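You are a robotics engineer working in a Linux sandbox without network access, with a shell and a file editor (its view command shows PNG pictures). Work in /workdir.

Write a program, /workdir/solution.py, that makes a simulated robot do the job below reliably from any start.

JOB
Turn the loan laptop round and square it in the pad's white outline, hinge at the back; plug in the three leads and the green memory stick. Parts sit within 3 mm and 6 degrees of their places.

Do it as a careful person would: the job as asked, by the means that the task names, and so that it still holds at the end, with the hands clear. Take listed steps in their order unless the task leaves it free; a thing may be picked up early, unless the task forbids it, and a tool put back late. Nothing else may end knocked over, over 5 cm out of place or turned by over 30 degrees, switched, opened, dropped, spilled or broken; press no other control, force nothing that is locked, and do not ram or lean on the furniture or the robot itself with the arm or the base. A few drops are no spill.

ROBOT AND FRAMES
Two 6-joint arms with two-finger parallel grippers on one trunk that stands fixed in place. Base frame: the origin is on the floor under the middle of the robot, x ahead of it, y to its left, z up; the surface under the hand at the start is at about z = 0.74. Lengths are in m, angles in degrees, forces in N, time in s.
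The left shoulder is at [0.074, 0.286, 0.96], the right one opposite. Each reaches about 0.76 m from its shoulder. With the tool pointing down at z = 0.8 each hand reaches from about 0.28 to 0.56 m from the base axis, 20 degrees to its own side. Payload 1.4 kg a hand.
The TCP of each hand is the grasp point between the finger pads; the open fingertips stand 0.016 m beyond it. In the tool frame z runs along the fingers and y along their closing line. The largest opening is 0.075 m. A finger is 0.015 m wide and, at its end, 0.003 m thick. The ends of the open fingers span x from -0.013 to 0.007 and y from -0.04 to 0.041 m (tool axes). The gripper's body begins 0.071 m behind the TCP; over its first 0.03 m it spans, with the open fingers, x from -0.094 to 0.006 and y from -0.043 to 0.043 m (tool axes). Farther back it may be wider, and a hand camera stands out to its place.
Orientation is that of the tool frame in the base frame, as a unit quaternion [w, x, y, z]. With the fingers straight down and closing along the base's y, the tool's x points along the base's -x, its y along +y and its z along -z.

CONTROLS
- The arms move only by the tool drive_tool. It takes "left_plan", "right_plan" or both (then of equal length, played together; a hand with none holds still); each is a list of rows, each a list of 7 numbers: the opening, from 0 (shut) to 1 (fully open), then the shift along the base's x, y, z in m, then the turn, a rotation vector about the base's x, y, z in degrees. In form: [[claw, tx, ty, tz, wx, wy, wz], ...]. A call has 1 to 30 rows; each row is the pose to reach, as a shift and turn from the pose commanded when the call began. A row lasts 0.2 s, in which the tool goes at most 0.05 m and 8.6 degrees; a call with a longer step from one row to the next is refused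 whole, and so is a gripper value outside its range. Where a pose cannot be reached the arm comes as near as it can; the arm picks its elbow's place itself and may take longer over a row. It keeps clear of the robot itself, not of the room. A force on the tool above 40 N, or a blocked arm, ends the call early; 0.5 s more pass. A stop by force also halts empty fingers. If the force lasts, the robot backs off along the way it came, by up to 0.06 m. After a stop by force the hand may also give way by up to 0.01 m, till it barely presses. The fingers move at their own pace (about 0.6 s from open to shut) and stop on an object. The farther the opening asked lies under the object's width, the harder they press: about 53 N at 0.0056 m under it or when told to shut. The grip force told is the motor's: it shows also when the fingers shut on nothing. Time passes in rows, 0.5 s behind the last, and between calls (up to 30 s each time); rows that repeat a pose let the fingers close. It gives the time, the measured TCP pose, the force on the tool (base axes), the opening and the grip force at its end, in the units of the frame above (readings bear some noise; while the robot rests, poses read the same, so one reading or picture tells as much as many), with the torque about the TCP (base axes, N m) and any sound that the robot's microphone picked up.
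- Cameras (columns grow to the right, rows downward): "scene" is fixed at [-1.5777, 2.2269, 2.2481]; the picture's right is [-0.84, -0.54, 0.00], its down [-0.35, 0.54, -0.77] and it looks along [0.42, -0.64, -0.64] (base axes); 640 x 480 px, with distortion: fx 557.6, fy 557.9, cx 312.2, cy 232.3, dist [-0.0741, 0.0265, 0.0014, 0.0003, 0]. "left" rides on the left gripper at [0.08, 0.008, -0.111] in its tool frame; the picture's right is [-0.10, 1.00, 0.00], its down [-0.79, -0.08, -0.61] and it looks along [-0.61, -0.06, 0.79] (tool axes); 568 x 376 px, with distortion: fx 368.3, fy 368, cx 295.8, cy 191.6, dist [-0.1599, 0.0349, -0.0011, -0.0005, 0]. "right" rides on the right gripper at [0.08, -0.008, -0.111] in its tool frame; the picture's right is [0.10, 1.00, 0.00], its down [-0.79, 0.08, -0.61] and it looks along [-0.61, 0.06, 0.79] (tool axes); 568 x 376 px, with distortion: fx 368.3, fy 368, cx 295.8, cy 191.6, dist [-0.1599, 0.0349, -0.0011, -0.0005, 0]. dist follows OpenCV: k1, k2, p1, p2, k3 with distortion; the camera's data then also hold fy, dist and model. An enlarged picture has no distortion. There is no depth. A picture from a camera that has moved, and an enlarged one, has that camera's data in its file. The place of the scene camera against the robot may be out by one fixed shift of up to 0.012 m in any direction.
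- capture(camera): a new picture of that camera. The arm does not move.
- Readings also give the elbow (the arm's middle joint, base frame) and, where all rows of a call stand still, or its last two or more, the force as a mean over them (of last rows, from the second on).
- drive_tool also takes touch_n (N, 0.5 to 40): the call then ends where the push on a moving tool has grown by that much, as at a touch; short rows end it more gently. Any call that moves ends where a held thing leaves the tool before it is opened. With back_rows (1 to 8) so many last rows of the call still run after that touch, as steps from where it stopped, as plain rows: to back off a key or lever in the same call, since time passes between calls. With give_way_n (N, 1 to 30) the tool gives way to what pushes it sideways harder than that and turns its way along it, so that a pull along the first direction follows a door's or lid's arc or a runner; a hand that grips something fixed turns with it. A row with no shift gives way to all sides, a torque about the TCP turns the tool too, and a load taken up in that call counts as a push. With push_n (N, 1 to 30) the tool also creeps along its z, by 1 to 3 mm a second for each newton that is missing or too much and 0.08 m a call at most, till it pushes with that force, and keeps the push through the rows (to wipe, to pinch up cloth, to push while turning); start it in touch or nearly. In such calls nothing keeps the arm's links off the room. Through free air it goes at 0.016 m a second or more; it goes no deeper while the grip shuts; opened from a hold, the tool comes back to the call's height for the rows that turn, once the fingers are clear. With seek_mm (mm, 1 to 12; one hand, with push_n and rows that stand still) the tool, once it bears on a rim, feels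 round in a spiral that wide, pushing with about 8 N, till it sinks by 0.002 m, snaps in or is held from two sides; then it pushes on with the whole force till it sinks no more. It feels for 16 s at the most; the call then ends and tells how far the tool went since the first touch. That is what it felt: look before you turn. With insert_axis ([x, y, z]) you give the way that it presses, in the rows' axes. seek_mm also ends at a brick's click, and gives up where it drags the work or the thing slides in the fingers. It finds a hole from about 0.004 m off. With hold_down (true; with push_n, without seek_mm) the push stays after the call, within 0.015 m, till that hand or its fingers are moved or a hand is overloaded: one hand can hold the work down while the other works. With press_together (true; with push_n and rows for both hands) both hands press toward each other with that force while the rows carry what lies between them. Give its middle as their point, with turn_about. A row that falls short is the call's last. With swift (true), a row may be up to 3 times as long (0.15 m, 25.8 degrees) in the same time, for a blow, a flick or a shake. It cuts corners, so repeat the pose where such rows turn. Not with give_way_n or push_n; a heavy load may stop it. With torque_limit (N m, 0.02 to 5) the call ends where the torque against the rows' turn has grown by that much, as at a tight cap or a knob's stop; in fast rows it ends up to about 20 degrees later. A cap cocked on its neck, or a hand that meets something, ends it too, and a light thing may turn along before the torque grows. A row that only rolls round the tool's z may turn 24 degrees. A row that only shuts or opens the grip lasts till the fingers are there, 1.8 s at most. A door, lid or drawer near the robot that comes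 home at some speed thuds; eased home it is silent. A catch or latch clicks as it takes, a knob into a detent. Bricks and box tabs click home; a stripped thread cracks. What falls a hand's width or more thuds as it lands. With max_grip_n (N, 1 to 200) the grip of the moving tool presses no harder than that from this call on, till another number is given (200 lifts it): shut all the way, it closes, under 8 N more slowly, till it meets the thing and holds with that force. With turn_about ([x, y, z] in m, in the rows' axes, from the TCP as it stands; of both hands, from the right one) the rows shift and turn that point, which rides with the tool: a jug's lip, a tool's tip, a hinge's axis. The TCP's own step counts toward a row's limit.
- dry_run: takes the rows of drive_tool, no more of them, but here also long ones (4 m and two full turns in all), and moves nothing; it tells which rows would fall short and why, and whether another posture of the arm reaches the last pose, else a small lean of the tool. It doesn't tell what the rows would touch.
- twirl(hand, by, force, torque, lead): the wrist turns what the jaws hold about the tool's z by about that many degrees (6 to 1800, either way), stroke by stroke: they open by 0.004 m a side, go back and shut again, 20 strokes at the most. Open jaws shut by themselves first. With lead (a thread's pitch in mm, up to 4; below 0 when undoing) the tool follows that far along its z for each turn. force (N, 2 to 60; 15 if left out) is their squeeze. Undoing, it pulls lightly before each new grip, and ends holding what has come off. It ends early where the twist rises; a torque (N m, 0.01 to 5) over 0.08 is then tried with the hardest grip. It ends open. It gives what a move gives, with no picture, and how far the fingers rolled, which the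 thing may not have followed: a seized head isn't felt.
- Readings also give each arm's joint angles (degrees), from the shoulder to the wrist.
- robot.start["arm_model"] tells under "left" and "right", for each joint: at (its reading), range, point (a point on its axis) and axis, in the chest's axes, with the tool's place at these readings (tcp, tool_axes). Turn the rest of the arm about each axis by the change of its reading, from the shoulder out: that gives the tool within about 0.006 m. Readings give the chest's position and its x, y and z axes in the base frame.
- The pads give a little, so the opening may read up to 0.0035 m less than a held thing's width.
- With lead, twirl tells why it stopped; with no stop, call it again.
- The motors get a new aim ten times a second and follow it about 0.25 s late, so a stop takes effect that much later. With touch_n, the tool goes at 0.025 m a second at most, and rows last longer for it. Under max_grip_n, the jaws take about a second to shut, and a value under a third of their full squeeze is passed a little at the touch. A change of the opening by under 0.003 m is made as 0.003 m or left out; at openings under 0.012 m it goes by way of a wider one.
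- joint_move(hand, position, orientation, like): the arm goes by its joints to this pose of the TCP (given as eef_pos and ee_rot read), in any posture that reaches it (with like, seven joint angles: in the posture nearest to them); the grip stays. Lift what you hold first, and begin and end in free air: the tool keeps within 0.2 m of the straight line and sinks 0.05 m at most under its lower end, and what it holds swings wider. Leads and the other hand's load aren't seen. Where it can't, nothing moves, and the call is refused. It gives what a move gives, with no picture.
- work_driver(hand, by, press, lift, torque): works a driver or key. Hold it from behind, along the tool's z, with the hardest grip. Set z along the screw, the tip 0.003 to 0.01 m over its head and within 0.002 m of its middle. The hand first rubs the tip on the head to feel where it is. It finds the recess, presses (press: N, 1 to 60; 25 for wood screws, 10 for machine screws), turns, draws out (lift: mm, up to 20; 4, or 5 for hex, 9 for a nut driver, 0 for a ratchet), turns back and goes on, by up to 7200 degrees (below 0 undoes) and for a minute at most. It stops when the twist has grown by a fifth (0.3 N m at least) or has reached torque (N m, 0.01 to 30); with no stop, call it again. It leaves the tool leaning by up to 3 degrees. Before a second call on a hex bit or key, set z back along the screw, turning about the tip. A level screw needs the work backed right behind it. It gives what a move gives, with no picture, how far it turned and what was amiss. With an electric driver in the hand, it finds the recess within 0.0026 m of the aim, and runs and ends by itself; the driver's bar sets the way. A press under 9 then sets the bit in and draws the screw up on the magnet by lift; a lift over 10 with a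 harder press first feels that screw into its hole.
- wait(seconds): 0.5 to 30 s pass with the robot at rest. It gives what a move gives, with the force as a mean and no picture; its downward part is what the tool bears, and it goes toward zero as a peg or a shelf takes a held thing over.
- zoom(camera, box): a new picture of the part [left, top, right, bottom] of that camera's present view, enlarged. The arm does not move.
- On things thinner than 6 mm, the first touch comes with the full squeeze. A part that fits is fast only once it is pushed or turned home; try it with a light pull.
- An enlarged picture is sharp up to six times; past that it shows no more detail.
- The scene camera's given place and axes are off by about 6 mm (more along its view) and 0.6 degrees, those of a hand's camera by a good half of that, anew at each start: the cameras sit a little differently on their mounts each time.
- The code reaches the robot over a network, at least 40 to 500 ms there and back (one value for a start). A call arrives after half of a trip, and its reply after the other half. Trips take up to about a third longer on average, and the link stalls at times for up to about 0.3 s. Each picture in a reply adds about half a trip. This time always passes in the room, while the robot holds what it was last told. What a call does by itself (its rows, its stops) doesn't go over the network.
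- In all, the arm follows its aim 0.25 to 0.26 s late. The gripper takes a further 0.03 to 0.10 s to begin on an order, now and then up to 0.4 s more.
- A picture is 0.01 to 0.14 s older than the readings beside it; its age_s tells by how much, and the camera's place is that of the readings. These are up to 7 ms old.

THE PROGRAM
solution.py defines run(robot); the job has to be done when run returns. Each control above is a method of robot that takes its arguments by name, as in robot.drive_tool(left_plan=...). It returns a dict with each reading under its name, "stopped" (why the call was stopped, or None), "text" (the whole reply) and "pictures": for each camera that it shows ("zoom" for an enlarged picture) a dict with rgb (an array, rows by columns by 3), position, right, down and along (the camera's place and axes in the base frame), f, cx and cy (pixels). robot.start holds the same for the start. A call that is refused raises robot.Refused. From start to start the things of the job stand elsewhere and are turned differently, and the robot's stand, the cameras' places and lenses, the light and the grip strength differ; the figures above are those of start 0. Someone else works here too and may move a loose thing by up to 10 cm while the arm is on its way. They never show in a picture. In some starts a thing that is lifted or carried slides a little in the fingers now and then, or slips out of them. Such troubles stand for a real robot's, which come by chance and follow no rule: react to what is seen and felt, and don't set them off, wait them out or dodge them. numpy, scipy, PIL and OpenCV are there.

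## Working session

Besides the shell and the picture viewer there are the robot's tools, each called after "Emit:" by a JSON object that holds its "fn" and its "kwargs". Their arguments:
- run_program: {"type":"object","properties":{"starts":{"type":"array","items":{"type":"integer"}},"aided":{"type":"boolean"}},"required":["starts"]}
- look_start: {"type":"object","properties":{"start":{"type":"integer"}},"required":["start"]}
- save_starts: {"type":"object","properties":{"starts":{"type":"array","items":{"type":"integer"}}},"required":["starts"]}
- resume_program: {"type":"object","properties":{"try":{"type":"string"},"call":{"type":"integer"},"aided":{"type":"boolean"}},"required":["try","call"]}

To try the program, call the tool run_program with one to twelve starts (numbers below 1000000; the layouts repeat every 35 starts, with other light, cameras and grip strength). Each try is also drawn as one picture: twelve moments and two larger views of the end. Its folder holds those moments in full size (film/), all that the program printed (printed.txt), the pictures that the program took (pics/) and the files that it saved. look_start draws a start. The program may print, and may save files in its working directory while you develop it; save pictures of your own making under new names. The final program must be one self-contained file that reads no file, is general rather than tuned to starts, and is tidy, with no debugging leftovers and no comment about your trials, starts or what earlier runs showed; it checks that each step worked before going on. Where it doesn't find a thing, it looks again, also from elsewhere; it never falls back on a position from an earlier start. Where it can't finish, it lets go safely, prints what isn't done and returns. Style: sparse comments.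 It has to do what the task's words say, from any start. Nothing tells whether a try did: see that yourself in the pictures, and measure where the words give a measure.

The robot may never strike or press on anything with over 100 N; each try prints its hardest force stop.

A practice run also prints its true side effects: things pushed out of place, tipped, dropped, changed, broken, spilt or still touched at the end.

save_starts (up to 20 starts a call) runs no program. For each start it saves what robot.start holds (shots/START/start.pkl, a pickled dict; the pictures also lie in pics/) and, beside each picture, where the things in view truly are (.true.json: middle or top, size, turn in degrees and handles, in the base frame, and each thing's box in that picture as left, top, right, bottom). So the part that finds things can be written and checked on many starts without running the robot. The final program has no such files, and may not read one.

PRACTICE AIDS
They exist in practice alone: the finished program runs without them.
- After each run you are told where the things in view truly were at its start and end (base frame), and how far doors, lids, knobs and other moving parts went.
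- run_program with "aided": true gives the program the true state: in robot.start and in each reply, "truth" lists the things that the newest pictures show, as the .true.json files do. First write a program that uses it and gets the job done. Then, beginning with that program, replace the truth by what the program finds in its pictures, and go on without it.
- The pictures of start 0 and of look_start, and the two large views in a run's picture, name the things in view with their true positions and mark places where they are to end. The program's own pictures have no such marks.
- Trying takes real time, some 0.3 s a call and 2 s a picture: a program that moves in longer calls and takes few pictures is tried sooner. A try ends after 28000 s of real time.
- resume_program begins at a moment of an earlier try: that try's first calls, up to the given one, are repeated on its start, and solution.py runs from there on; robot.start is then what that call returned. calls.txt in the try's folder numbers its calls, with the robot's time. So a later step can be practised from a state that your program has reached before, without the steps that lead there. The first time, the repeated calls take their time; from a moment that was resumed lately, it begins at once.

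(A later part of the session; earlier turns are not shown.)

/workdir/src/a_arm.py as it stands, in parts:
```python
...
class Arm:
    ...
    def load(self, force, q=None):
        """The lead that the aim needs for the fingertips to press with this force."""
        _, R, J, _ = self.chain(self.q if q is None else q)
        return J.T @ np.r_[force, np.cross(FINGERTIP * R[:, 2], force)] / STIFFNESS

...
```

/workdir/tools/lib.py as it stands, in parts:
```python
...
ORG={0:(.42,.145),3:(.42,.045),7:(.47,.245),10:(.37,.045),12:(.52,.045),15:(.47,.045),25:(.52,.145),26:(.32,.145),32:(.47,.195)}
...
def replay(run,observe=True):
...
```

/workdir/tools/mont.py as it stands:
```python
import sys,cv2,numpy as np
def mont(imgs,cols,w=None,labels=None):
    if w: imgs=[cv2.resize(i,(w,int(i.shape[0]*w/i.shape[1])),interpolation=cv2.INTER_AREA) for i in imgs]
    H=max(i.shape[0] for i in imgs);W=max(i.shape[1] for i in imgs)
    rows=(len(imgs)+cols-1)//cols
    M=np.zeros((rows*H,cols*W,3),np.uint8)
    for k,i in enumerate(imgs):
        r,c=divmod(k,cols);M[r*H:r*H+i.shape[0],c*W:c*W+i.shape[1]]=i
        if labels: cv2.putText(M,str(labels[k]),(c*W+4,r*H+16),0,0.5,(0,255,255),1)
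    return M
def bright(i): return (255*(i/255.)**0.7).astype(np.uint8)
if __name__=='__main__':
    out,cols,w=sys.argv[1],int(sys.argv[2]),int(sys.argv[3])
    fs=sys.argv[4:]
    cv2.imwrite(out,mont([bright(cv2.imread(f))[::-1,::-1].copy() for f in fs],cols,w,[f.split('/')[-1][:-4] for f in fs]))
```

```bash
cd /workdir && cat tools/lib.py tools/dbg.py tools/e8.py; cat build py; ls runs tools
```

```text
import glob,pickle,time,sys,json
for f in sorted(glob.glob('/workdir/src/[a-x]_*.py')): exec(compile(open(f).read(),f,'exec'))
from mont import mont,bright
np.set_printoptions(precision=1,suppress=True,linewidth=200)
class Fake:
    def __init__(s,start): s.start=start
def load_start(s): return Fake(pickle.load(open(f'/workdir/shots/{s}/start.pkl','rb')))
ORG={0:(.42,.145),3:(.42,.045),7:(.47,.245),10:(.37,.045),12:(.52,.045),15:(.47,.045),25:(.52,.145),26:(.32,.145),32:(.47,.195)}
for ks,o in(((1,2,5,9,14,30),(.37,.195)),((4,18,22,31),(.37,.145)),((6,8,24),(.37,.245)),((11,19),(.47,.095)),((13,27,29),(.47,.145)),((16,23),(.37,.095)),((17,33),(.42,.195)),((20,34),(.42,.145)),((21,28),(.42,.245))):
    for k in ks: ORG[k]=o
def truelap(T,s=None):
    T={t['name']:t for t in T}; L=T['loan laptop']; l=T['loan laptop lid']
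    h=np.array(l['pivot'])-np.array(L['centre']); a=np.degrees(np.arctan2(h[1],h[0]))
    y=L['yaw']+90; y=y+180*np.round((a-y)/180); o=(0,0) if s is None else ORG[s%35]
    return np.array([L['centre'][0]-o[0],L['centre'][1]-o[1],wrap(np.radians(y))])
def show(v,lap,z=1,rot=True):
    im=bright(v.rgb[:,:,::-1]); im[~v.free]=im[~v.free]//4*3
    im=cv2.resize(im,None,fx=z,fy=z,interpolation=cv2.INTER_CUBIC)
    P,hit,n,found,kind,group=match_marks(v,lap,3)
    W=P if lap is None else np.where(kind[:,None]>LINE,from_laptop(lap,P),P); uv=v.project(W); good=found&(np.abs(((uv-hit)*n).sum(1))<1.5)
    for u,g in zip(uv,good): cv2.circle(im,tuple(np.round(((u+0.5)*z-0.5)*16).astype(int)),14,(0,255,0) if g else (0,0,255),-1,cv2.LINE_AA,4)
    return im[::-1,::-1].copy() if rot else im
def replay(run,observe=True):
    log=pickle.load(open(glob.glob(f'/workdir/runs/{run}*')[0]+'/log.pkl','rb')); b=Body(Fake(log[0][2])); w=World(b); whole={}
    for i,(name,kw,r) in enumerate(log[1:],1):
        if 'left_joint angles' in r: b.take(r)
        v=None
        if name in('capture','zoom'):
            a=b.left if kw['camera']=='left' else b.right; o=b.right if a is b.left else b.left
            if name=='capture':
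                v=whole[a]=View(r['pictures'][a.hand],a); v.sound=w.observe(v,o) if observe else None
            else: v=View(r['pictures']['zoom'],a,whole[a]); w.place_camera(v)
        yield i,name,kw,r,v,b,w


import pickle, time
np.set_printoptions(precision=1, suppress=True, linewidth=200)
LOG = []
class Spy:
    def __init__(s, robot): s._r = robot; s.start = robot.start; s.Refused = robot.Refused; s.n = 0; s.truth = {}; LOG.append(('start', None, robot.start))
    def __getattr__(s, name):
        def call(**kw):
            r = getattr(s._r, name)(**kw); s.n += 1
            for t in r.get('truth') or []: s.truth[t['name']] = t
            LOG.append((name, kw, r)); return r
        return call
def dump(): pickle.dump(LOG, open('log.pkl', 'wb'))
def mm(v): return np.round(np.asarray(v)*1000, 1)
PORT = {'black power plug': (0.082, 0.0065), 'yellow network plug': (0.030, 0.006), 'white screen plug': (-0.022, 0.005), 'green memory stick': (-0.074, 0.005)}
def settle(b, w, a, p, R, n=3):
    q = w.joints(a, p, R)[0]
    for k in range(n):
        print('   e', (q-a.q)/DEG*10, mm(w.tool(a)[0]-p))
        b.play({a: [a.toward(q)]}, 2)
    print('   e', (q-a.q)/DEG*10, mm(w.tool(a)[0]-p))
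def run(robot):
    robot = Spy(robot)
    try: go(robot)
    finally: dump()
def go(robot):
    b = Body(robot); w = World(b); e = Eyes(b, w); A = b.right
    e.begin(); print(mm(w.laptop), mm(w.x[:3]))
    q = w.joints(A, np.array([-0.1, -0.33, 0.15]), DOWN)[0]; e.travel(A, q); print(e.look(A).sound)
    for name, tilt in (('yellow network plug', 32), ('white screen plug', 25), ('green memory stick', 20), ('black power plug', 38)):
        px, hh = PORT[name]; t = robot.truth[name]; print(name, robot.n, t['centre'], t['yaw'])
        c = w.to_pad(np.array(t['centre'])); yaw = t['yaw']*DEG+np.pi/2; c[2] = TABLE
        roll = 0
        while w.joints(A, c+0.03*EZ, facing(yaw, tilt*DEG, -roll*DEG))[1] < 3*DEG and roll < 50: roll += 2
        R = facing(yaw, tilt*DEG, -roll*DEG); print('roll', roll)
        at = lambda tip, R: tip-FINGERTIP*R[:, 2]
        A.claw = 0.5
        e.travel(A, w.joints(A, at(c+[0, -0.02, 0.05], R), R)[0]); v = e.look(A); e.close_up(v, c, 0.04); print(v.sound)
        t = robot.truth[name]; c = w.to_pad(np.array(t['centre'])); yaw = t['yaw']*DEG+np.pi/2; c[2] = TABLE; R = facing(yaw, tilt*DEG, -roll*DEG)
        if name[0] == 'g': c -= 0.008*rz(yaw)@EX
        b.go(A, w.joints(A, at(c+0.025*EZ, R), R)[0], w.joints(A, at(c+0.012*EZ, R), R)[0]); settle(b, w, A, at(c+0.012*EZ, R), R)
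        for z in (0.004, 0.0, -0.004): b.go(A, w.joints(A, at(c+z*EZ, R), R)[0]); print(' z', z, mm(w.tip(A)-c), A.force)
        b.go(A, w.joints(A, at(w.tip(A)+0.001*EZ, R), R)[0]); print(mm(w.tip(A)-c))
        v = e.look(A); b.grip(A, 0); print('gap', A.gap, mm(w.tip(A)-c), b.reply['right_gripper_force']); v = e.look(A); e.close_up(v, c, 0.03)
        R2 = facing(np.pi/2+w.laptop[2], tilt*DEG, 0); goal = from_laptop(w.laptop, np.array([px, -0.161-0.036, 0.0095-hh+0.001]))
        if w.joints(A, at(goal, R2), R2)[1] < 0:
            goal = np.array([0.06, -0.15, 0.006])
        b.go(A, w.joints(A, at(c+0.02*EZ, R), R)[0], w.joints(A, at(goal+[0, -0.01, 0.015], R2), R2)[0], w.joints(A, at(goal, R2), R2)[0]); settle(b, w, A, at(goal, R2), R2)
        v = e.look(A); e.close_up(v, goal+[0, 0.015, 0.005], 0.03); print(v.sound, mm(w.laptop), robot.truth[name]['centre'], robot.truth[name]['yaw'], robot.truth[name]['tilt'], 'call', robot.n)
        if name[0] != 'b':
            d = rz(w.laptop[2])@EY
            for k in range(1, 6):
                b.go(A, w.joints(A, at(goal+0.005*k*d, R2), R2)[0]); print('  in', k*5, mm(w.tip(A)-goal), A.force, [x for x in b.reply if 'sound' in x])
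            v = e.look(A); e.close_up(v, goal+[0, 0.03, 0.005], 0.03); print(robot.truth[name]['centre'], robot.truth['loan laptop']['centre'])
            b.go(A, w.joints(A, at(goal-0.02*d, R2), R2)[0])
        b.grip(A, 0.035); b.go(A, w.joints(A, at(w.tip(A)+0.05*EZ, R2), R2)[0]); v = e.look(A)
    e.rest(A)
#!/bin/bash
cd /workdir; cat src/[a-x]_*.py "$@" > solution.py; python3 -m py_compile solution.py
#!/bin/bash
cd /workdir; OMP_NUM_THREADS=1 OPENBLAS_NUM_THREADS=1 PYTHONPATH=$PYTHONPATH:/workdir/tools python3 "$@" 2>&1 | sed 's/np.float64//g;s/np.float32//g;s/np.int64//g'
runs:
002_start1
004_start0
005_start32
006_start1
006_start18
006_start22
006_start27
006_start32
006_start7
007_start18
008_start18
008_start32
009_start18
010_start18
011_start18
012_start32
013_start32
014_start26

tools:
arm.py
ba.py
base.py
cam.py
dbg.py
e1.py
e2.py
e3.py
e4.py
e5.py
e6.py
e7.py
e8.py
e9.py
kin.py
lib.py
mont.py
plot.py
summ.py
t_track.py
vis.py
```

```bash
cd /workdir && cat runs/013_start32/printed.txt | head -120; ls runs/013_start32 runs/013_start32/pics | head -80; cat tools/mont.py; cat shots/32/pics/*right.true.json | head -c 5000
```

```text
[ 20.3 142.2  13.1] [471.8 193.6 740.5]
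True
yellow network plug 10 [0.536, -0.095, 0.746] 8.0
roll 0
True
   e [ 4.   2.2  0.5 -2.2 -4.8  7.4] [ 2.2 -4.5  1.6]
   e [ 3.1  2.5  0.5 -2.6 -1.   4.3] [ 1.3 -2.8  2.1]
   e [ 2.1  2.3  0.7 -2.2 -0.9  3.2] [ 1.1 -1.9  2.1]
   e [ 1.9  2.4  0.6 -0.4 -1.   3.2] [ 1.7 -1.5  2.2]
 z 0.004 [ 1.3 -1.9  8.8] [-0.1  0.5  2.3]
 z 0.0 [ 2.2 -1.8  5.3] [-3.1 -0.9  0.2]
 z -0.004 [ 2.4 -1.5  5.1] [ 2.9 -1.1  6. ]
[ 2.4 -2.3  5.9]
gap 0.014 [ 1.9 -3.   5.7] 50.9
   e [ -3.9   9.9 -16.2   9.3   1.   -0.3] [-2.9  3.2  1.9]
   e [-0.7  7.3 -5.5  0.4 -1.  -0.4] [-0.3  0.3  4.1]
   e [ -0.1   6.4 -10.5   6.2   2.   -0.6] [-0.7  0.5  1.3]
   e [ -0.5   6.7 -11.4   6.1   1.9   0.5] [-1.1  0.6  1.1]
True [ 20.4 142.2  13.8] [0.527, 0.047, 0.748] 1.0 90 call 31
  in 5 [-1.4  4.7  3.7] [-5.  -3.7  0.4] []
  in 10 [-1.6 10.3  3.2] [-4.8 -3.6  0.3] []
  in 15 [ 3.1 15.2  3.9] [-1.9 -1.7  0.9] []
  in 20 [-1.5 19.4  0.4] [ 0.1 -0.2  0.1] []
  in 25 [-2.  19.6 -0.1] [-1.3 -1.5  1.6] []
[0.528, 0.061, 0.748] [0.49, 0.337, 0.751]
white screen plug 42 [0.449, -0.125, 0.745] 7.0
roll 0
True
   e [ 3.8 -0.1 -7.7  4.9  6.8  8.4] [-2.1 -1.7 -2.6]
   e [ 2.7  0.8 -7.4  4.2  0.9  1.4] [-2.1 -2.5 -2.2]
   e [-0.3 -0.  -7.5  5.1 -2.  -0.6] [-2.8 -1.4 -2.9]
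   e [ 0.4  0.8 -2.6  0.2 -0.   0.3] [-1.4 -0.8 -0.5]
 z 0.004 [4.5 1.9 7.8] [ 0.7 -0.2  1.1]
 z 0.0 [2.6 0.7 3.8] [ 0.8 -0.9  4.5]
 z -0.004 [2.7 0.8 3.6] [-1.3 -1.1  4.7]
[1.5 0.1 5.2]
gap 0.013 [ 2.8 -1.7  5.2] 50.8
   e [-1.   7.9  6.8  2.4  0.8 -1.4] [-1.9  0.4 10.6]
   e [  2.1  32.4 -38.8  27.7   1.4  -0.4] [ 0.9 -1.3 12.9]
   e [ -1.1  34.2 -41.1  28.4   0.3  -1.3] [-0.9  1.  13.4]
   e [  2.1  33.2 -40.   28.5   1.5  -0.3] [ 1.  -1.3 13.1]
True [ 20.6 142.1  15. ] [0.529, 0.044, 0.759] 1.0 91 call 63
  in 5 [-2.   0.3 12.4] [ 0.1 -1.1  3.9] []
  in 10 [-2.6  0.8 11.9] [ 1.3 -1.7  7.6] []
  in 15 [-2.6  1.5 12.2] [-0.1 -2.5  6.7] []
  in 20 [-4.9 10.2 12.5] [-0.2 -1.6  5. ] []
  in 25 [-5.2 10.9 12.3] [ 0.4 -2.1  5.6] []
[0.527, 0.054, 0.759] [0.49, 0.337, 0.751]
green memory stick 74 [0.361, -0.129, 0.745] -33.0
roll 0
True
   e [ 2.4 -2.6 -3.   0.1  4.   4.7] [-2.4 -1.8 -2.4]
   e [ 1.3 -0.2 -1.8 -0.8  0.   0.8] [-1.3 -1.5 -0.8]
   e [-3.9 -0.9 -1.7  1.3  0.1 -2.3] [-2.3  1.6 -1. ]
   e [-0.4 -0.  -0.9 -0.   0.8 -1.1] [-1.1  0.1 -0.4]
 z 0.004 [-1.8  0.1  3.1] [-0.7  0.   1.4]
 z 0.0 [-0.6  0.8  2.9] [-2.4 -1.   4.2]
 z -0.004 [-0.7  1.   2.6] [-1.2 -0.1  6.7]
[-0.3  1.3  3.6]
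gap 0.017 [-0.4  1.2  3.5] 50.6
   e [  4.9  67.1 -91.2  51.2  -9.   -7.4] [ -7.2 -13.6  19.3]
   e [  0.9  52.6 -82.2  38.4   1.   -0.3] [-15.9 -11.5   9.6]
   e [  0.7  32.3 -40.5  16.3   0.    0.5] [-15.1 -11.3   9.7]
   e [  0.9  30.3 -36.5  14.3   0.7   0.3] [-15.1 -11.2   9.7]
False [ 20.6 142.   14.9] [0.517, 0.038, 0.759] 1.0 90 call 95
  in 5 [-14.7 -10.6  10.7] [ 0.6 -0.9  3.6] []
  in 10 [-16.1  -8.6  10.5] [-0.8 -1.5  2.5] []
  in 15 [-18.3  -5.1  10.4] [ 0.  -1.6  3.3] []
  in 20 [-21.2  -0.3  10.5] [-0.1 -0.6  3.5] []
  in 25 [-21.5   5.5  10.8] [-0.2 -0.8  4.2] []
[0.51, 0.054, 0.759] [0.49, 0.337, 0.751]
black power plug 106 [0.605, -0.084, 0.746] 0.0
roll 6
True
   e [ 0.7  5.  -8.   5.  -2.8  4.3] [ 0.6 -1.4  0.7]
   e [-0.4  3.   3.6 -3.5 -2.7  0.4] [ 1.1 -0.   4.1]
   e [ 0.5  2.   0.1  0.2 -2.7  0.4] [ 1.  -1.   1.7]
   e [ 0.5  2.5 -1.4  0.9 -2.7  0.4] [ 0.8 -1.   1.4]
 z 0.004 [ 2.1 -0.8  9.3] [0.6 0.4 1.9]
 z 0.0 [ 2.8 -0.4  6.8] [-6.  -1.5  1.3]
 z -0.004 [3.  0.  6.5] [ 4.  -1.   6.6]
[ 2.3 -1.5  7. ]
gap 0.0124 [ 1.2 -1.1  6.7] 51.2
   e [  53.5   17.3   -1.8  -39.6 -113.4    6.7] [ 35.5 -78.    3.8]
   e [  53.4   14.6    4.1  -44.2 -113.5    5.7] [ 35.6 -77.8   3.9]
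   e [  53.2   14.     5.   -44.6 -113.3    5.7] [ 35.6 -77.6   3.7]
   e [  53.2   13.9    5.   -44.6 -113.3    5.8] [ 35.5 -77.6   3.7]
False [ 21.  141.8  14.2] [0.57, -0.044, 0.75] -7.0 79 call 127
runs/013_start32:
calls.txt
film
film.png
log.pkl
pics
printed.txt
solution.py

runs/013_start32/pics:
000_left.json
000_left.png
000_right.json
000_right.png
000_scene.json
000_scene.png
006_left.json
006_left.png
010_right.json
010_right.png
012_right.json
012_right.png
015_right.json
015_right.png
016_zoom.json
016_zoom.png
026_right.json
026_right.png
029_right.json
029_right.png
030_zoom.json
030_zoom.png
036_right.json
036_right.png
037_zoom.json
037_zoom.png
044_right.json
044_right.png
045_zoom.json
045_zoom.png
049_right.json
049_right.png
052_right.json
052_right.png
053_zoom.json
053_zoom.png
063_right.json
063_right.png
066_right.json
066_right.png
067_zoom.json
067_zoom.png
073_right.json
073_right.png
074_zoom.json
074_zoom.png
081_right.json
081_right.png
082_zoom.json
082_zoom.png
087_right.json
087_right.png
089_right.json
089_right.png
090_zoom.json
090_zoom.png
101_right.json
101_right.png
103_right.json
103_right.png
104_zoom.json
104_zoom.png
110_right.json
110_right.png
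111_zoom.json
111_zoom.png
118_right.json
118_right.png
119_zoom.json
119_zoom.png
import sys,cv2,numpy as np
def mont(imgs,cols,w=None,labels=None):
    if w: imgs=[cv2.resize(i,(w,int(i.shape[0]*w/i.shape[1])),interpolation=cv2.INTER_AREA) for i in imgs]
    H=max(i.shape[0] for i in imgs);W=max(i.shape[1] for i in imgs)
    rows=(len(imgs)+cols-1)//cols
    M=np.zeros((rows*H,cols*W,3),np.uint8)
    for k,i in enumerate(imgs):
        r,c=divmod(k,cols);M[r*H:r*H+i.shape[0],c*W:c*W+i.shape[1]]=i
        if labels: cv2.putText(M,str(labels[k]),(c*W+4,r*H+16),0,0.5,(0,255,255),1)
    return M
def bright(i): return (255*(i/255.)**0.7).astype(np.uint8)
if __name__=='__main__':
    out,cols,w=sys.argv[1],int(sys.argv[2]),int(sys.argv[3])
    fs=sys.argv[4:]
    cv2.imwrite(out,mont([bright(cv2.imread(f))[::-1,::-1].copy() for f in fs],cols,w,[f.split('/')[-1][:-4] for f in fs]))
{"time_s": 0.0, "things": [{"name": "loan laptop", "centre": [0.49, 0.337, 0.751], "size": [0.323, 0.221, 0.019], "yaw": -89.0, "tilt": 0, "foot_top_z": [0.741, 0.76], "box": [506, 107, 602, 250]}, {"name": "black power plug", "centre": [0.605, -0.101, 0.746], "size": [0.013, 0.013, 0.05], "yaw": 3.0, "tilt": 90, "foot_top_z": [0.74, 0.753], "box": [306, 236, 339, 247]}, {"name": "yellow network plug", "centre": [0.536, -0.095, 0.746], "size": [0.015, 0.012, 0.053], "yaw": 8.0, "tilt": 90, "foot_top_z": [0.74, 0.752], "box": [310, 197, 350, 212]}, {"name": "white screen plug", "centre": [0.449, -0.125, 0.745], "size": [0.014, 0.01, 0.046], "yaw": 7.0, "tilt": 90, "foot_top_z": [0.74, 0.75], "box": [291, 139, 331, 155]}, {"name": "green memory stick", "centre": [0.361, -0.129, 0.745], "size": [0.018, 0.01, 0.053], "yaw": -33.0, "tilt": 90, "foot_top_z": [0.74, 0.75], "box": [284, 53, 333, 93]}, {"name":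 "loan laptop lid", "centre": [0.489, 0.337, 0.764], "handles": [[0.38, 0.335, 0.763]], "moves": "turns", "axis": [-0.01, 1.0, 0.0], "pivot": [0.595, 0.338, 0.76], "now": -0.0, "shut_open": [0.0, 110.0], "box": [511, 114, 601, 257]}, {"name": "white screen lead", "centre": [0.596, -0.269, 0.743], "corners": [[0.485, -0.278, 0.742], [0.811, -0.233, 0.752], [0.811, -0.233, 0.752], [0.452, -0.146, 0.745]], "top_z": 0.752, "box": [195, 146, 291, 317]}, {"name": "yellow network lead", "centre": [0.647, -0.213, 0.743], "corners": [[0.562, -0.227, 0.742], [0.811, -0.185, 0.752], [0.811, -0.185, 0.752], [0.54, -0.12, 0.746]], "top_z": 0.752, "box": [213, 203, 310, 318]}]}
```

```bash
cd /workdir && cat > tools/t1.py <<'E'
from lib import *
ims=[]
for i,name,kw,r,v,b,w in replay('013',False):
    if name=='zoom': ims.append((i,v.rgb))
print([ (i,x.shape) for i,x in ims])
cv2.imwrite('view/a.png',mont([bright(x[::-1,::-1,::-1].copy()) for i,x in ims],3)) 
E
cat tools/mont.py; ./py tools/t1.py
```

```text
import sys,cv2,numpy as np
def mont(imgs,cols,w=None,labels=None):
    if w: imgs=[cv2.resize(i,(w,int(i.shape[0]*w/i.shape[1])),interpolation=cv2.INTER_AREA) for i in imgs]
    H=max(i.shape[0] for i in imgs);W=max(i.shape[1] for i in imgs)
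    rows=(len(imgs)+cols-1)//cols
    M=np.zeros((rows*H,cols*W,3),np.uint8)
    for k,i in enumerate(imgs):
        r,c=divmod(k,cols);M[r*H:r*H+i.shape[0],c*W:c*W+i.shape[1]]=i
        if labels: cv2.putText(M,str(labels[k]),(c*W+4,r*H+16),0,0.5,(0,255,255),1)
    return M
def bright(i): return (255*(i/255.)**0.7).astype(np.uint8)
if __name__=='__main__':
    out,cols,w=sys.argv[1],int(sys.argv[2]),int(sys.argv[3])
    fs=sys.argv[4:]
    cv2.imwrite(out,mont([bright(cv2.imread(f))[::-1,::-1].copy() for f in fs],cols,w,[f.split('/')[-1][:-4] for f in fs]))
[(13, (377, 568, 3)), (25, (377, 568, 3)), (31, (377, 568, 3)), (38, (377, 568, 3)), (45, (377, 568, 3)), (57, (377, 568, 3)), (63, (377, 568, 3)), (70, (377, 568, 3)), (77, (377, 568, 3)), (89, (377, 568, 3)), (95, (377, 568, 3)), (102, (377, 568, 3)), (109, (377, 568, 3)), (121, (377, 568, 3)), (127, (377, 568, 3))]
```

View /workdir/view/a.png

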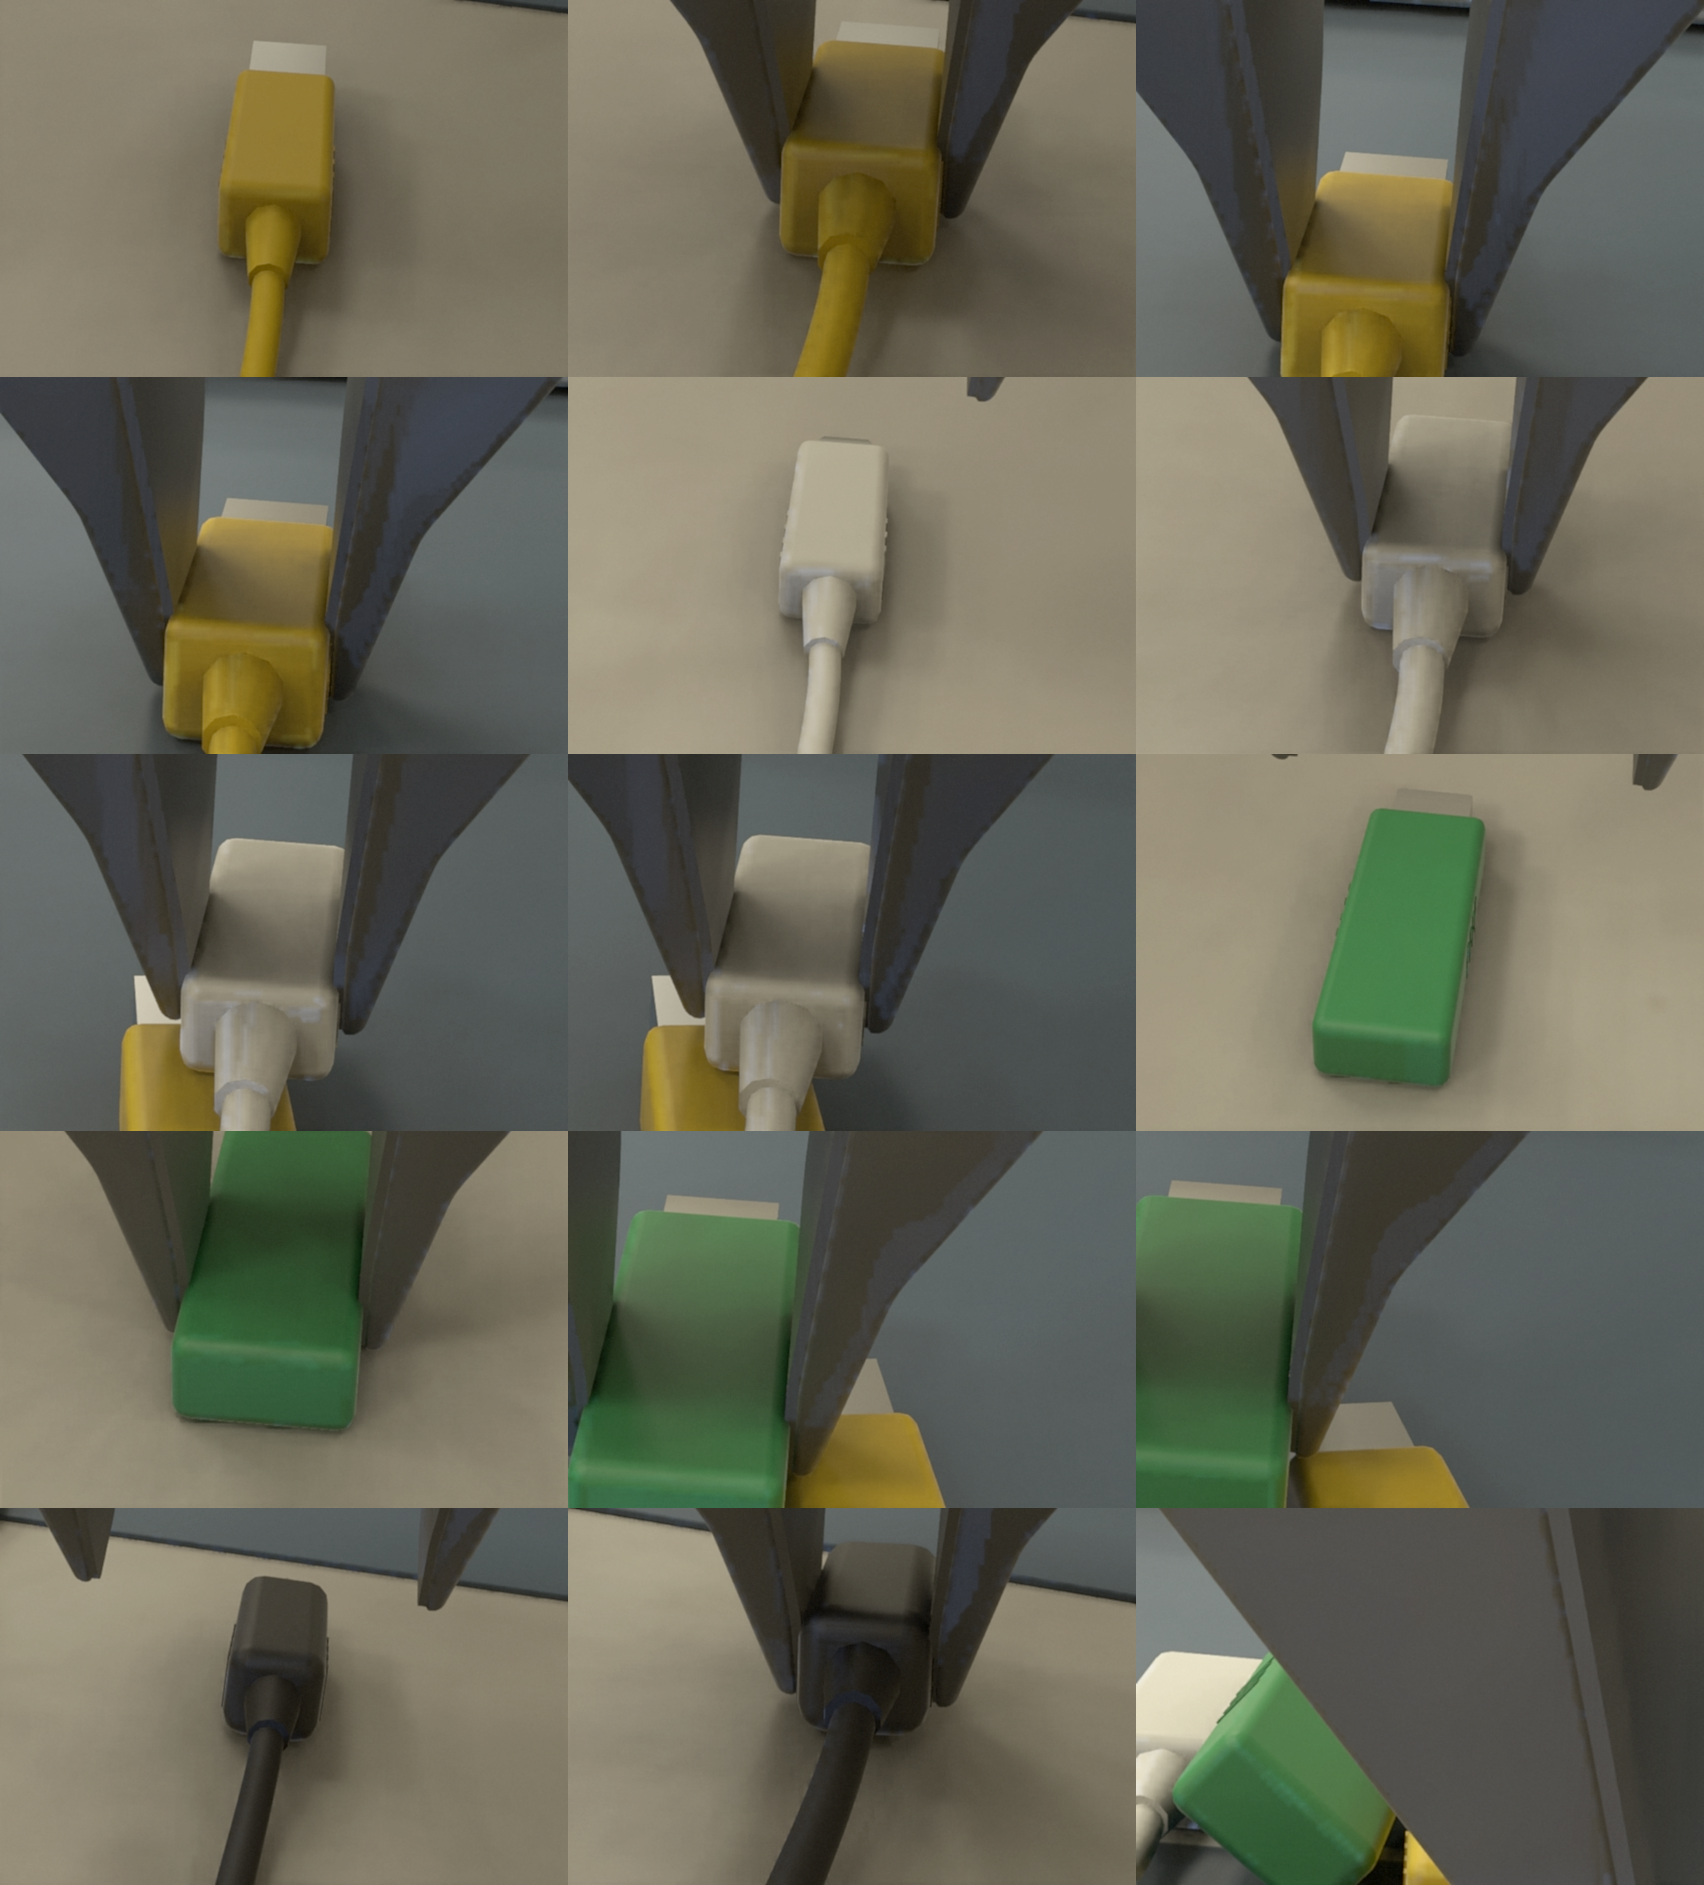

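```bash
cd /workdir && cat > tools/t1.py <<'E'
from lib import *
import collections
D=collections.defaultdict(list)
for s in range(35):
    for f in glob.glob(f'shots/{s}/pics/*scene.true.json'):
        for t in json.load(open(f))['things']:
            if 'centre' in t: D[t['name']].append((s,np.array(t['centre'])[:2]-ORG[s],t.get('size'),t.get('foot_top_z')))
for k,v in D.items():
    a=np.array([x[1] for x in v]); print(k,len(v),np.round(a.min(0),3).tolist(),np.round(a.max(0),3).tolist(),v[0][2],v[0][3])
ims=[bright(cv2.resize(cv2.imread(f'shots/{s}/pics/000_scene.png')[120:330,200:480],None,fx=3,fy=3,interpolation=cv2.INTER_CUBIC)) for s in (0,26)]
ims+=[bright(cv2.imread(f)[::-1,::-1].copy()) for f in sorted(glob.glob('runs/013_start32/pics/006_left.png')+glob.glob('runs/013_start32/pics/010_right.png'))]
cv2.imwrite('view/a.png',mont(ims,2))
E
./py tools/t1.py; cat runs/014_start26/printed.txt | head -60; cat tools/e9.py
```

```text
loan laptop 35 [-0.037, -0.066] [0.069, 0.261] [0.323, 0.221, 0.019] [0.741, 0.76]
black power plug 33 [0.084, -0.338] [0.155, -0.272] [0.013, 0.013, 0.05] [0.74, 0.753]
yellow network plug 35 [0.009, -0.346] [0.082, -0.275] [0.015, 0.012, 0.053] [0.74, 0.752]
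white screen plug 33 [-0.051, -0.347] [0.015, -0.271] [0.014, 0.01, 0.046] [0.74, 0.75]
green memory stick 30 [-0.184, -0.379] [-0.059, -0.27] [0.018, 0.01, 0.053] [0.74, 0.75]
loan laptop lid 34 [-0.035, -0.067] [0.056, 0.21] None None
white screen lead 33 [0.113, -0.481] [0.138, -0.435] None None
yellow network lead 28 [0.152, -0.437] [0.185, -0.384] None None
black power lead 21 [0.2, -0.38] [0.228, -0.343] None None
loan desk leaflet 6 [0.356, 0.112] [0.365, 0.143] [0.42, 0.193, 0.265] [0.74, 1.005]
left hand would fall short: row 2 (row 2: the arm would meet the robot's body; short by 0.056 m and 6.0 degrees; no clear posture reaches the last pose from here)
left hand would fall short: row 2 (row 2: the arm would meet the robot's body; short by 0.023 m and 2.0 degrees; no clear posture reaches the last pose from here; it does with the tool turned by [-5.0, 14.0, 4.0] degrees about the base axes)
left y -0.05 ['XX....', 'XX....', 'XXX...', 'XXXX..']
left y 0.05 ['XX....', 'XX....', 'XXXX..', 'XXXXX.']
left y 0.15 ['X.....', 'XX....', 'XXXXX.', 'JXXXX.']
left y 0.25 ['X.....', 'XX....', 'JXXXX.', 'JJJJXX']
left y 0.35 ['X.....', 'XX....', 'JXXXX.', 'JJJJXX']
left y 0.45 ['......', '......', 'XXXXX.', 'JXXXXX']
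right y -0.25 ['XXX...', 'JXX...', 'JXX...', 'JXX...']
right y -0.15 ['XXX...', 'XXX...', 'XXX...', 'JJX...']
right y -0.05 ['XXX...', 'XXX...', 'XXX...', 'XXX...']
right y 0.06 ['XXX...', 'XXX...', 'XXX...', 'XXX...']
pair 0.3 25 .....X
pair 0.3 50 ......
pair 0.45 25 ......
pair 0.45 50 ......
def run(robot):
    b = Body(robot); w = World(b); e = Eyes(b, w)
    for a in b.arms: b.anchor(a, e.resting(a)); a.claw = 0
    b.play({a: [a.aim] for a in b.arms}, 3)
    shown = []
    def ok(plans):
        kw = {}
        for a, (tip, R) in plans.items():
            q, m = a.solve(tip-FINGERTIP*R[:, 2], R)
            if m < 0: return 'J'
            kw[a.hand+'_plan'] = a.rows([(q+a.aim)/2, q])
        r = robot.dry_run(**kw); good = 'every row is in reach' in r
        if not good and len(shown) < 2: shown.append(1); print(r['text'])
        return '.' if good else 'X'
    L, A = b.left, b.right
    xs = (0.16, 0.18, 0.2, 0.23, 0.26, 0.3)
    for y in (-0.05, 0.05, 0.15, 0.25, 0.35, 0.45):
        o = []
        for tilt in (-15, 0, 15, 30):
            s = ''
            for x in xs:
                k = ok({L: (np.array([x, y, 0.75]), facing(np.arctan2(y-0.3, x-0.06), tilt*DEG))}); s += k
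                if k == '.': break
            o.append(s.ljust(6, '.'))
        print('left y', y, o)
    for y in (-0.25, -0.15, -0.05, 0.06):
        o = []
        for tilt in (5, 15, 25, 35):
            s = ''
            for x in (0.13, 0.16, 0.19, 0.22, 0.25, 0.28):
                k = ok({A: (np.array([x, y, 0.742]), facing(np.pi/2, tilt*DEG))}); s += k
                if k == '.': break
            o.append(s.ljust(6, '.'))
        print('right y', y, o)
    for x in (0.3, 0.45):
      for tilt in (25, 50):
        s = ''
        for dy in (0.3, 0.25, 0.2, 0.16, 0.12, 0.08):
            s += ok({A: (np.array([x, 0.0, 0.745]), facing(np.pi/2, tilt*DEG)), L: (np.array([x, dy, 0.767]), facing(np.arctan2(dy-0.3, x-0.06), 10*DEG))})
        print('pair', x, tilt, s)
```

View /workdir/view/a.png

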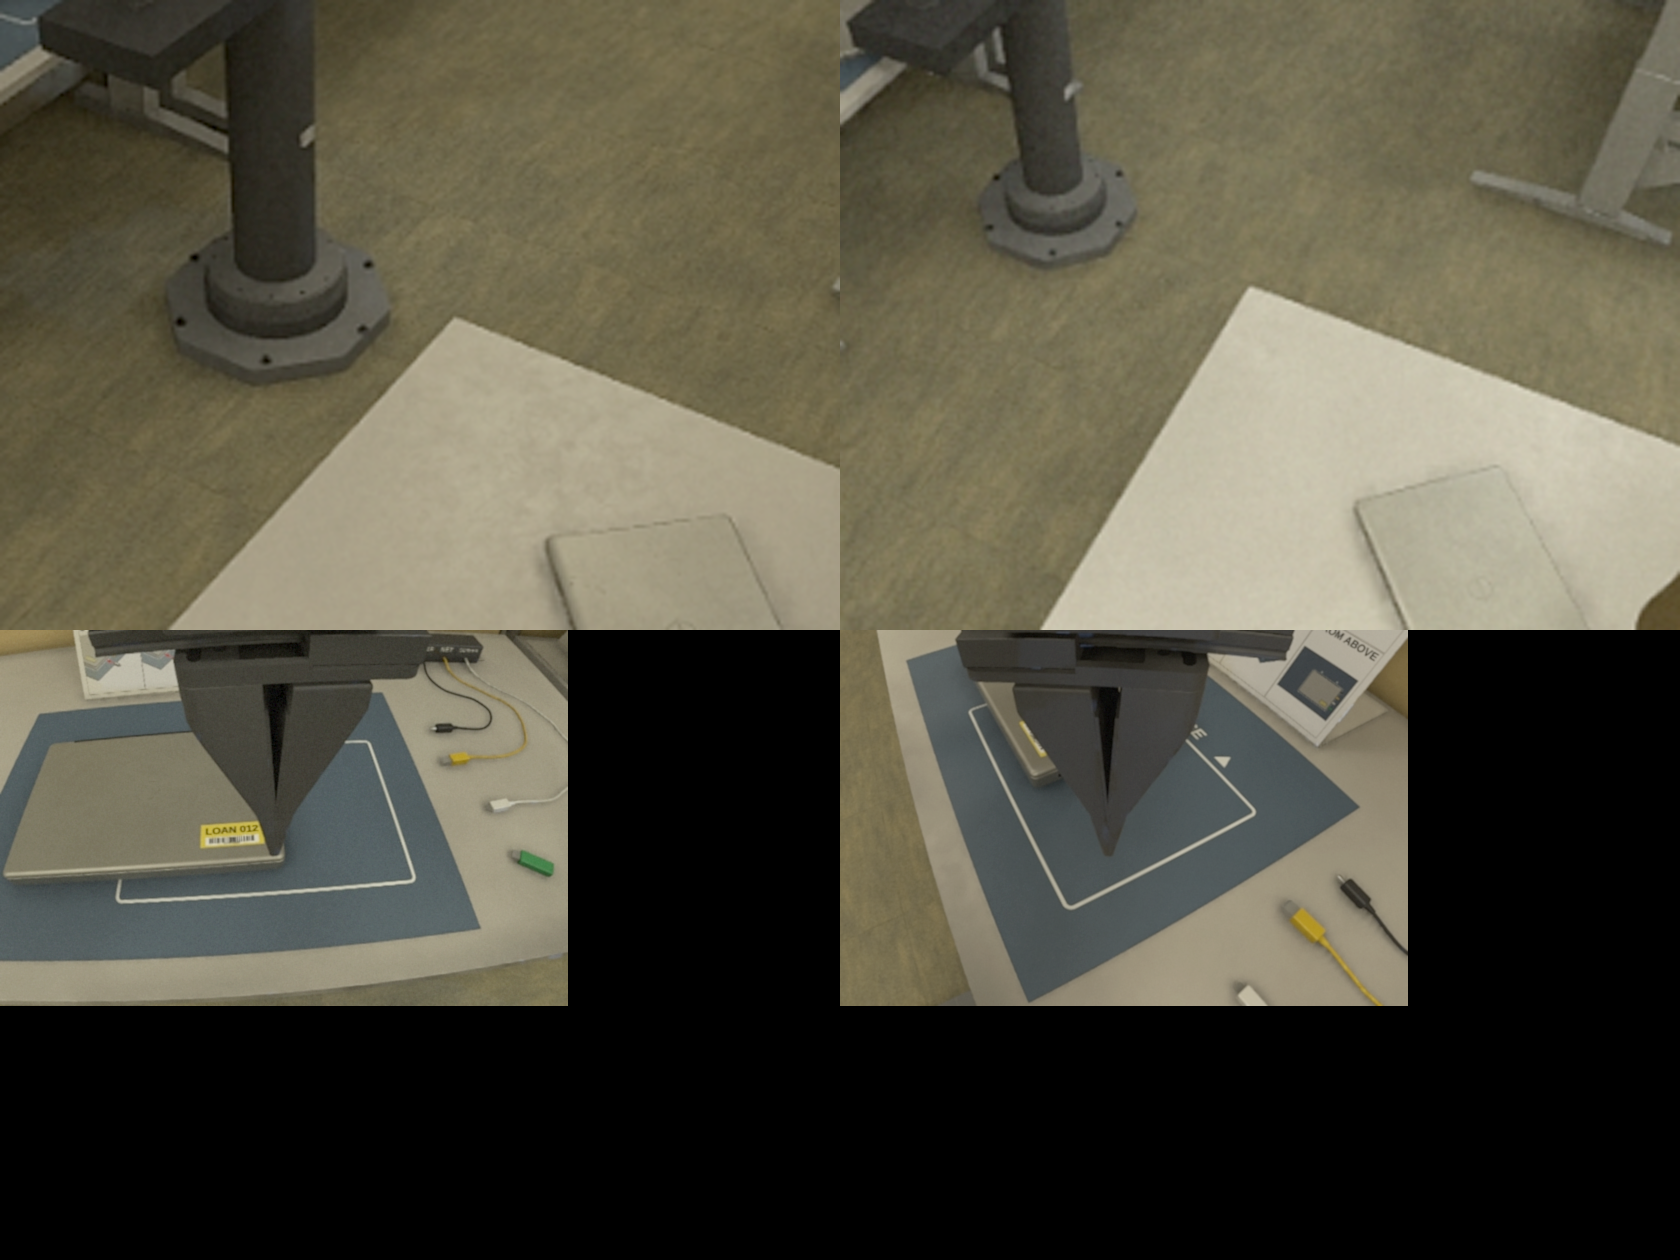

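```bash
cd /workdir && cat tools/e7.py; for r in 010 011; do echo == $r; head -70 runs/${r}_start18/printed.txt | cut -c1-170; done
```

```text
np.set_printoptions(precision=1,suppress=True,linewidth=200)
KP=np.array([80,80,80,10,10,10.])
def run(robot):
    log=[]; L=Arm(robot,'left',log); A=Arm(robot,'right',log)
    def go(a,p,R,claw=None):
        q=a.ik(np.array(p),R); n=int(max(np.abs(q-a.c).max()/DEG/4,np.linalg.norm(a.fk(q)[0]-a.fk(a.c)[0])/0.03))+2; a.ramp(q,min(n,27),3,claw=claw)
    L.sync(L.ik(np.array([0.36,0.3,0.87]),DOWN)); L.ramp(L.c,1,3,claw=0)
    A.sync(A.ik(np.array([0.37,-0.1,0.92]),rz(90*DEG)@ry(-15*DEG)@DOWN,np.array([20,40,80,40,70,-70])*DEG)); A.cap()
    def lap(): return {t['name']:t for t in L.r['truth']}.get('loan laptop',{})
    def tip(): p,Rr=L.fk(L.q); return p+Rr[:,2]*0.016
    go(L,[0.415,0.47,0.83],DOWN);go(L,[0.415,0.47,0.80],DOWN);go(L,[0.415,0.47,0.83],DOWN)
    for trial,(off,dur) in enumerate(((0,1),(0,2),(0.085,1))):
        c=lap()['centre']; R=rx(-15*DEG)@DOWN
        def at(y,z): return np.array([c[0]+off,c[1]+y,z])-R[:,2]*0.016
        go(L,at(0.195,0.82),R); go(L,at(0.195,0.752),R); go(L,at(0.160,0.755),R)
        q0=L.c.copy(); J=L.fk(q0,True)[2]; F=2; out=[]; u=J[:3].T@[0,-1,0]/KP
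        L.ramp(q0+2*u,2,3); 
        for k in range(26):
            y=tip()[1]; b=L.c.copy()
            L.send([b+F*u]*dur+[b]*3); d=y-tip()[1]
            out.append(f"{F}:{d*1000:.1f}/{(c[1]-lap()['centre'][1])*1000:.0f}")
            if d>0.0003: L.ramp(L.c+np.linalg.solve(J,[0,-d,0,0,0,0]),1,1)
            if d<0.0006: F=min(F+0.5,8)
        print('tip z',tip()[2],' '.join(out),lap())
        L.ramp(q0,6,3); go(L,at(0.19,0.82),R)
    c=lap()['centre']; R=rx(-15*DEG)@DOWN; off=-0.085
    go(L,at(0.195,0.82),R); go(L,at(0.195,0.752),R); print(lap())
    for y in (0.14,0.12,0.10,0.08,0.06):
        go(L,at(y,0.755),R); print(tip()*1000,L.force,(L.c-L.q)/DEG,lap()['centre'],lap()['yaw'])
    pickle.dump(log,open('log.pkl','wb'))
== 010
tip z 0.7481477845691301 3.5:-1.0/431/62
tip z 0.7523110131171307 3.5:-2.8/379/0 4.0:-3.2/379/0 4.5:-3.7/379/0 5.0:-4.1/379/0 5.5:-4.5/378/0 6.0:-4.9/378/0 6.5:-5.4/378/0 7.0:-5.8/378/0 7.5:-6.0/377/0 8.0:-5.9/3
tip z 0.7591370444676667 3.25:-2.1/346/0 3.5:-2.4/346/0 3.75:-2.5/345/0 4.0:-2.7/345/0 4.25:-3.0/345/0 4.5:-3.2/345/0 4.75:-3.4/345/0 5.0:-3.6/345/0 5.25:-3.9/345/0 5.5:-
== 011
tip z 0.7476220585749263 2:-11.0/-15 2.5:0.1/-15 3.0:1.3/-13 3.0:0.4/-13 3.5:2.1/-10 3.5:0.3/-10 4.0:0.5/-9 4.5:3.4/-6 4.5:3.7/-2 4.5:3.9/2 4.5:3.5/6 4.5:2.7/9 4.5:3.0/12
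tip z 0.7494241488055077 2:0.0/0 2.5:-0.0/0 3.0:-0.1/0 3.5:-0.0/0 4.0:0.0/0 4.5:0.3/0 5.0:0.5/0 5.5:4.0/4 5.5:5.1/10 5.5:3.7/14 5.5:3.2/18 5.5:2.7/21 5.5:2.8/24 5.5:2.8/2
tip z 0.7452318948969583 2:-0.1/0 2.5:0.1/0 3.0:0.1/0 3.5:1.6/1 3.5:0.3/1 4.0:1.0/2 4.0:0.1/2 4.5:0.2/3 5.0:0.4/3 5.5:0.4/3 6.0:2.3/5 6.0:2.6/7 6.0:3.0/9 6.0:2.1/11 6.0:0
{'name': 'loan laptop', 'centre': [0.436, 0.146, 0.751], 'size': [0.323, 0.221, 0.019], 'yaw': -91.0, 'tilt': 0, 'foot_top_z': [0.741, 0.76]}
[350.3 305.5 749.2] [ 2.4  5.  -0.6] [ 1.4 -1.1  0.8 -0.3 -3.5  2.1] [0.436, 0.142, 0.751] -91.0
[348.9 291.  747.3] [ 2.5  4.3 -1.2] [ 1.3 -1.3  0.7 -0.5 -5.5  1.8] [0.437, 0.131, 0.751] -89.0
[344.8 271.2 746.8] [ 1.5  4.8 -0.7] [ 1.3 -1.1  0.1 -0.9 -5.6  1.5] [0.439, 0.115, 0.751] -86.0
[342.8 250.1 748.1] [-0.2  4.2  0.3] [ 1.2 -0.9  0.1 -1.8 -5.3  1.2] [0.442, 0.096, 0.751] -84.0
[340.1 232.6 750.4] [-0.4  5.3  1.2] [ 1.4 -0.5 -0.1 -2.9 -5.4  1.5] [0.445, 0.082, 0.751] -82.0
```

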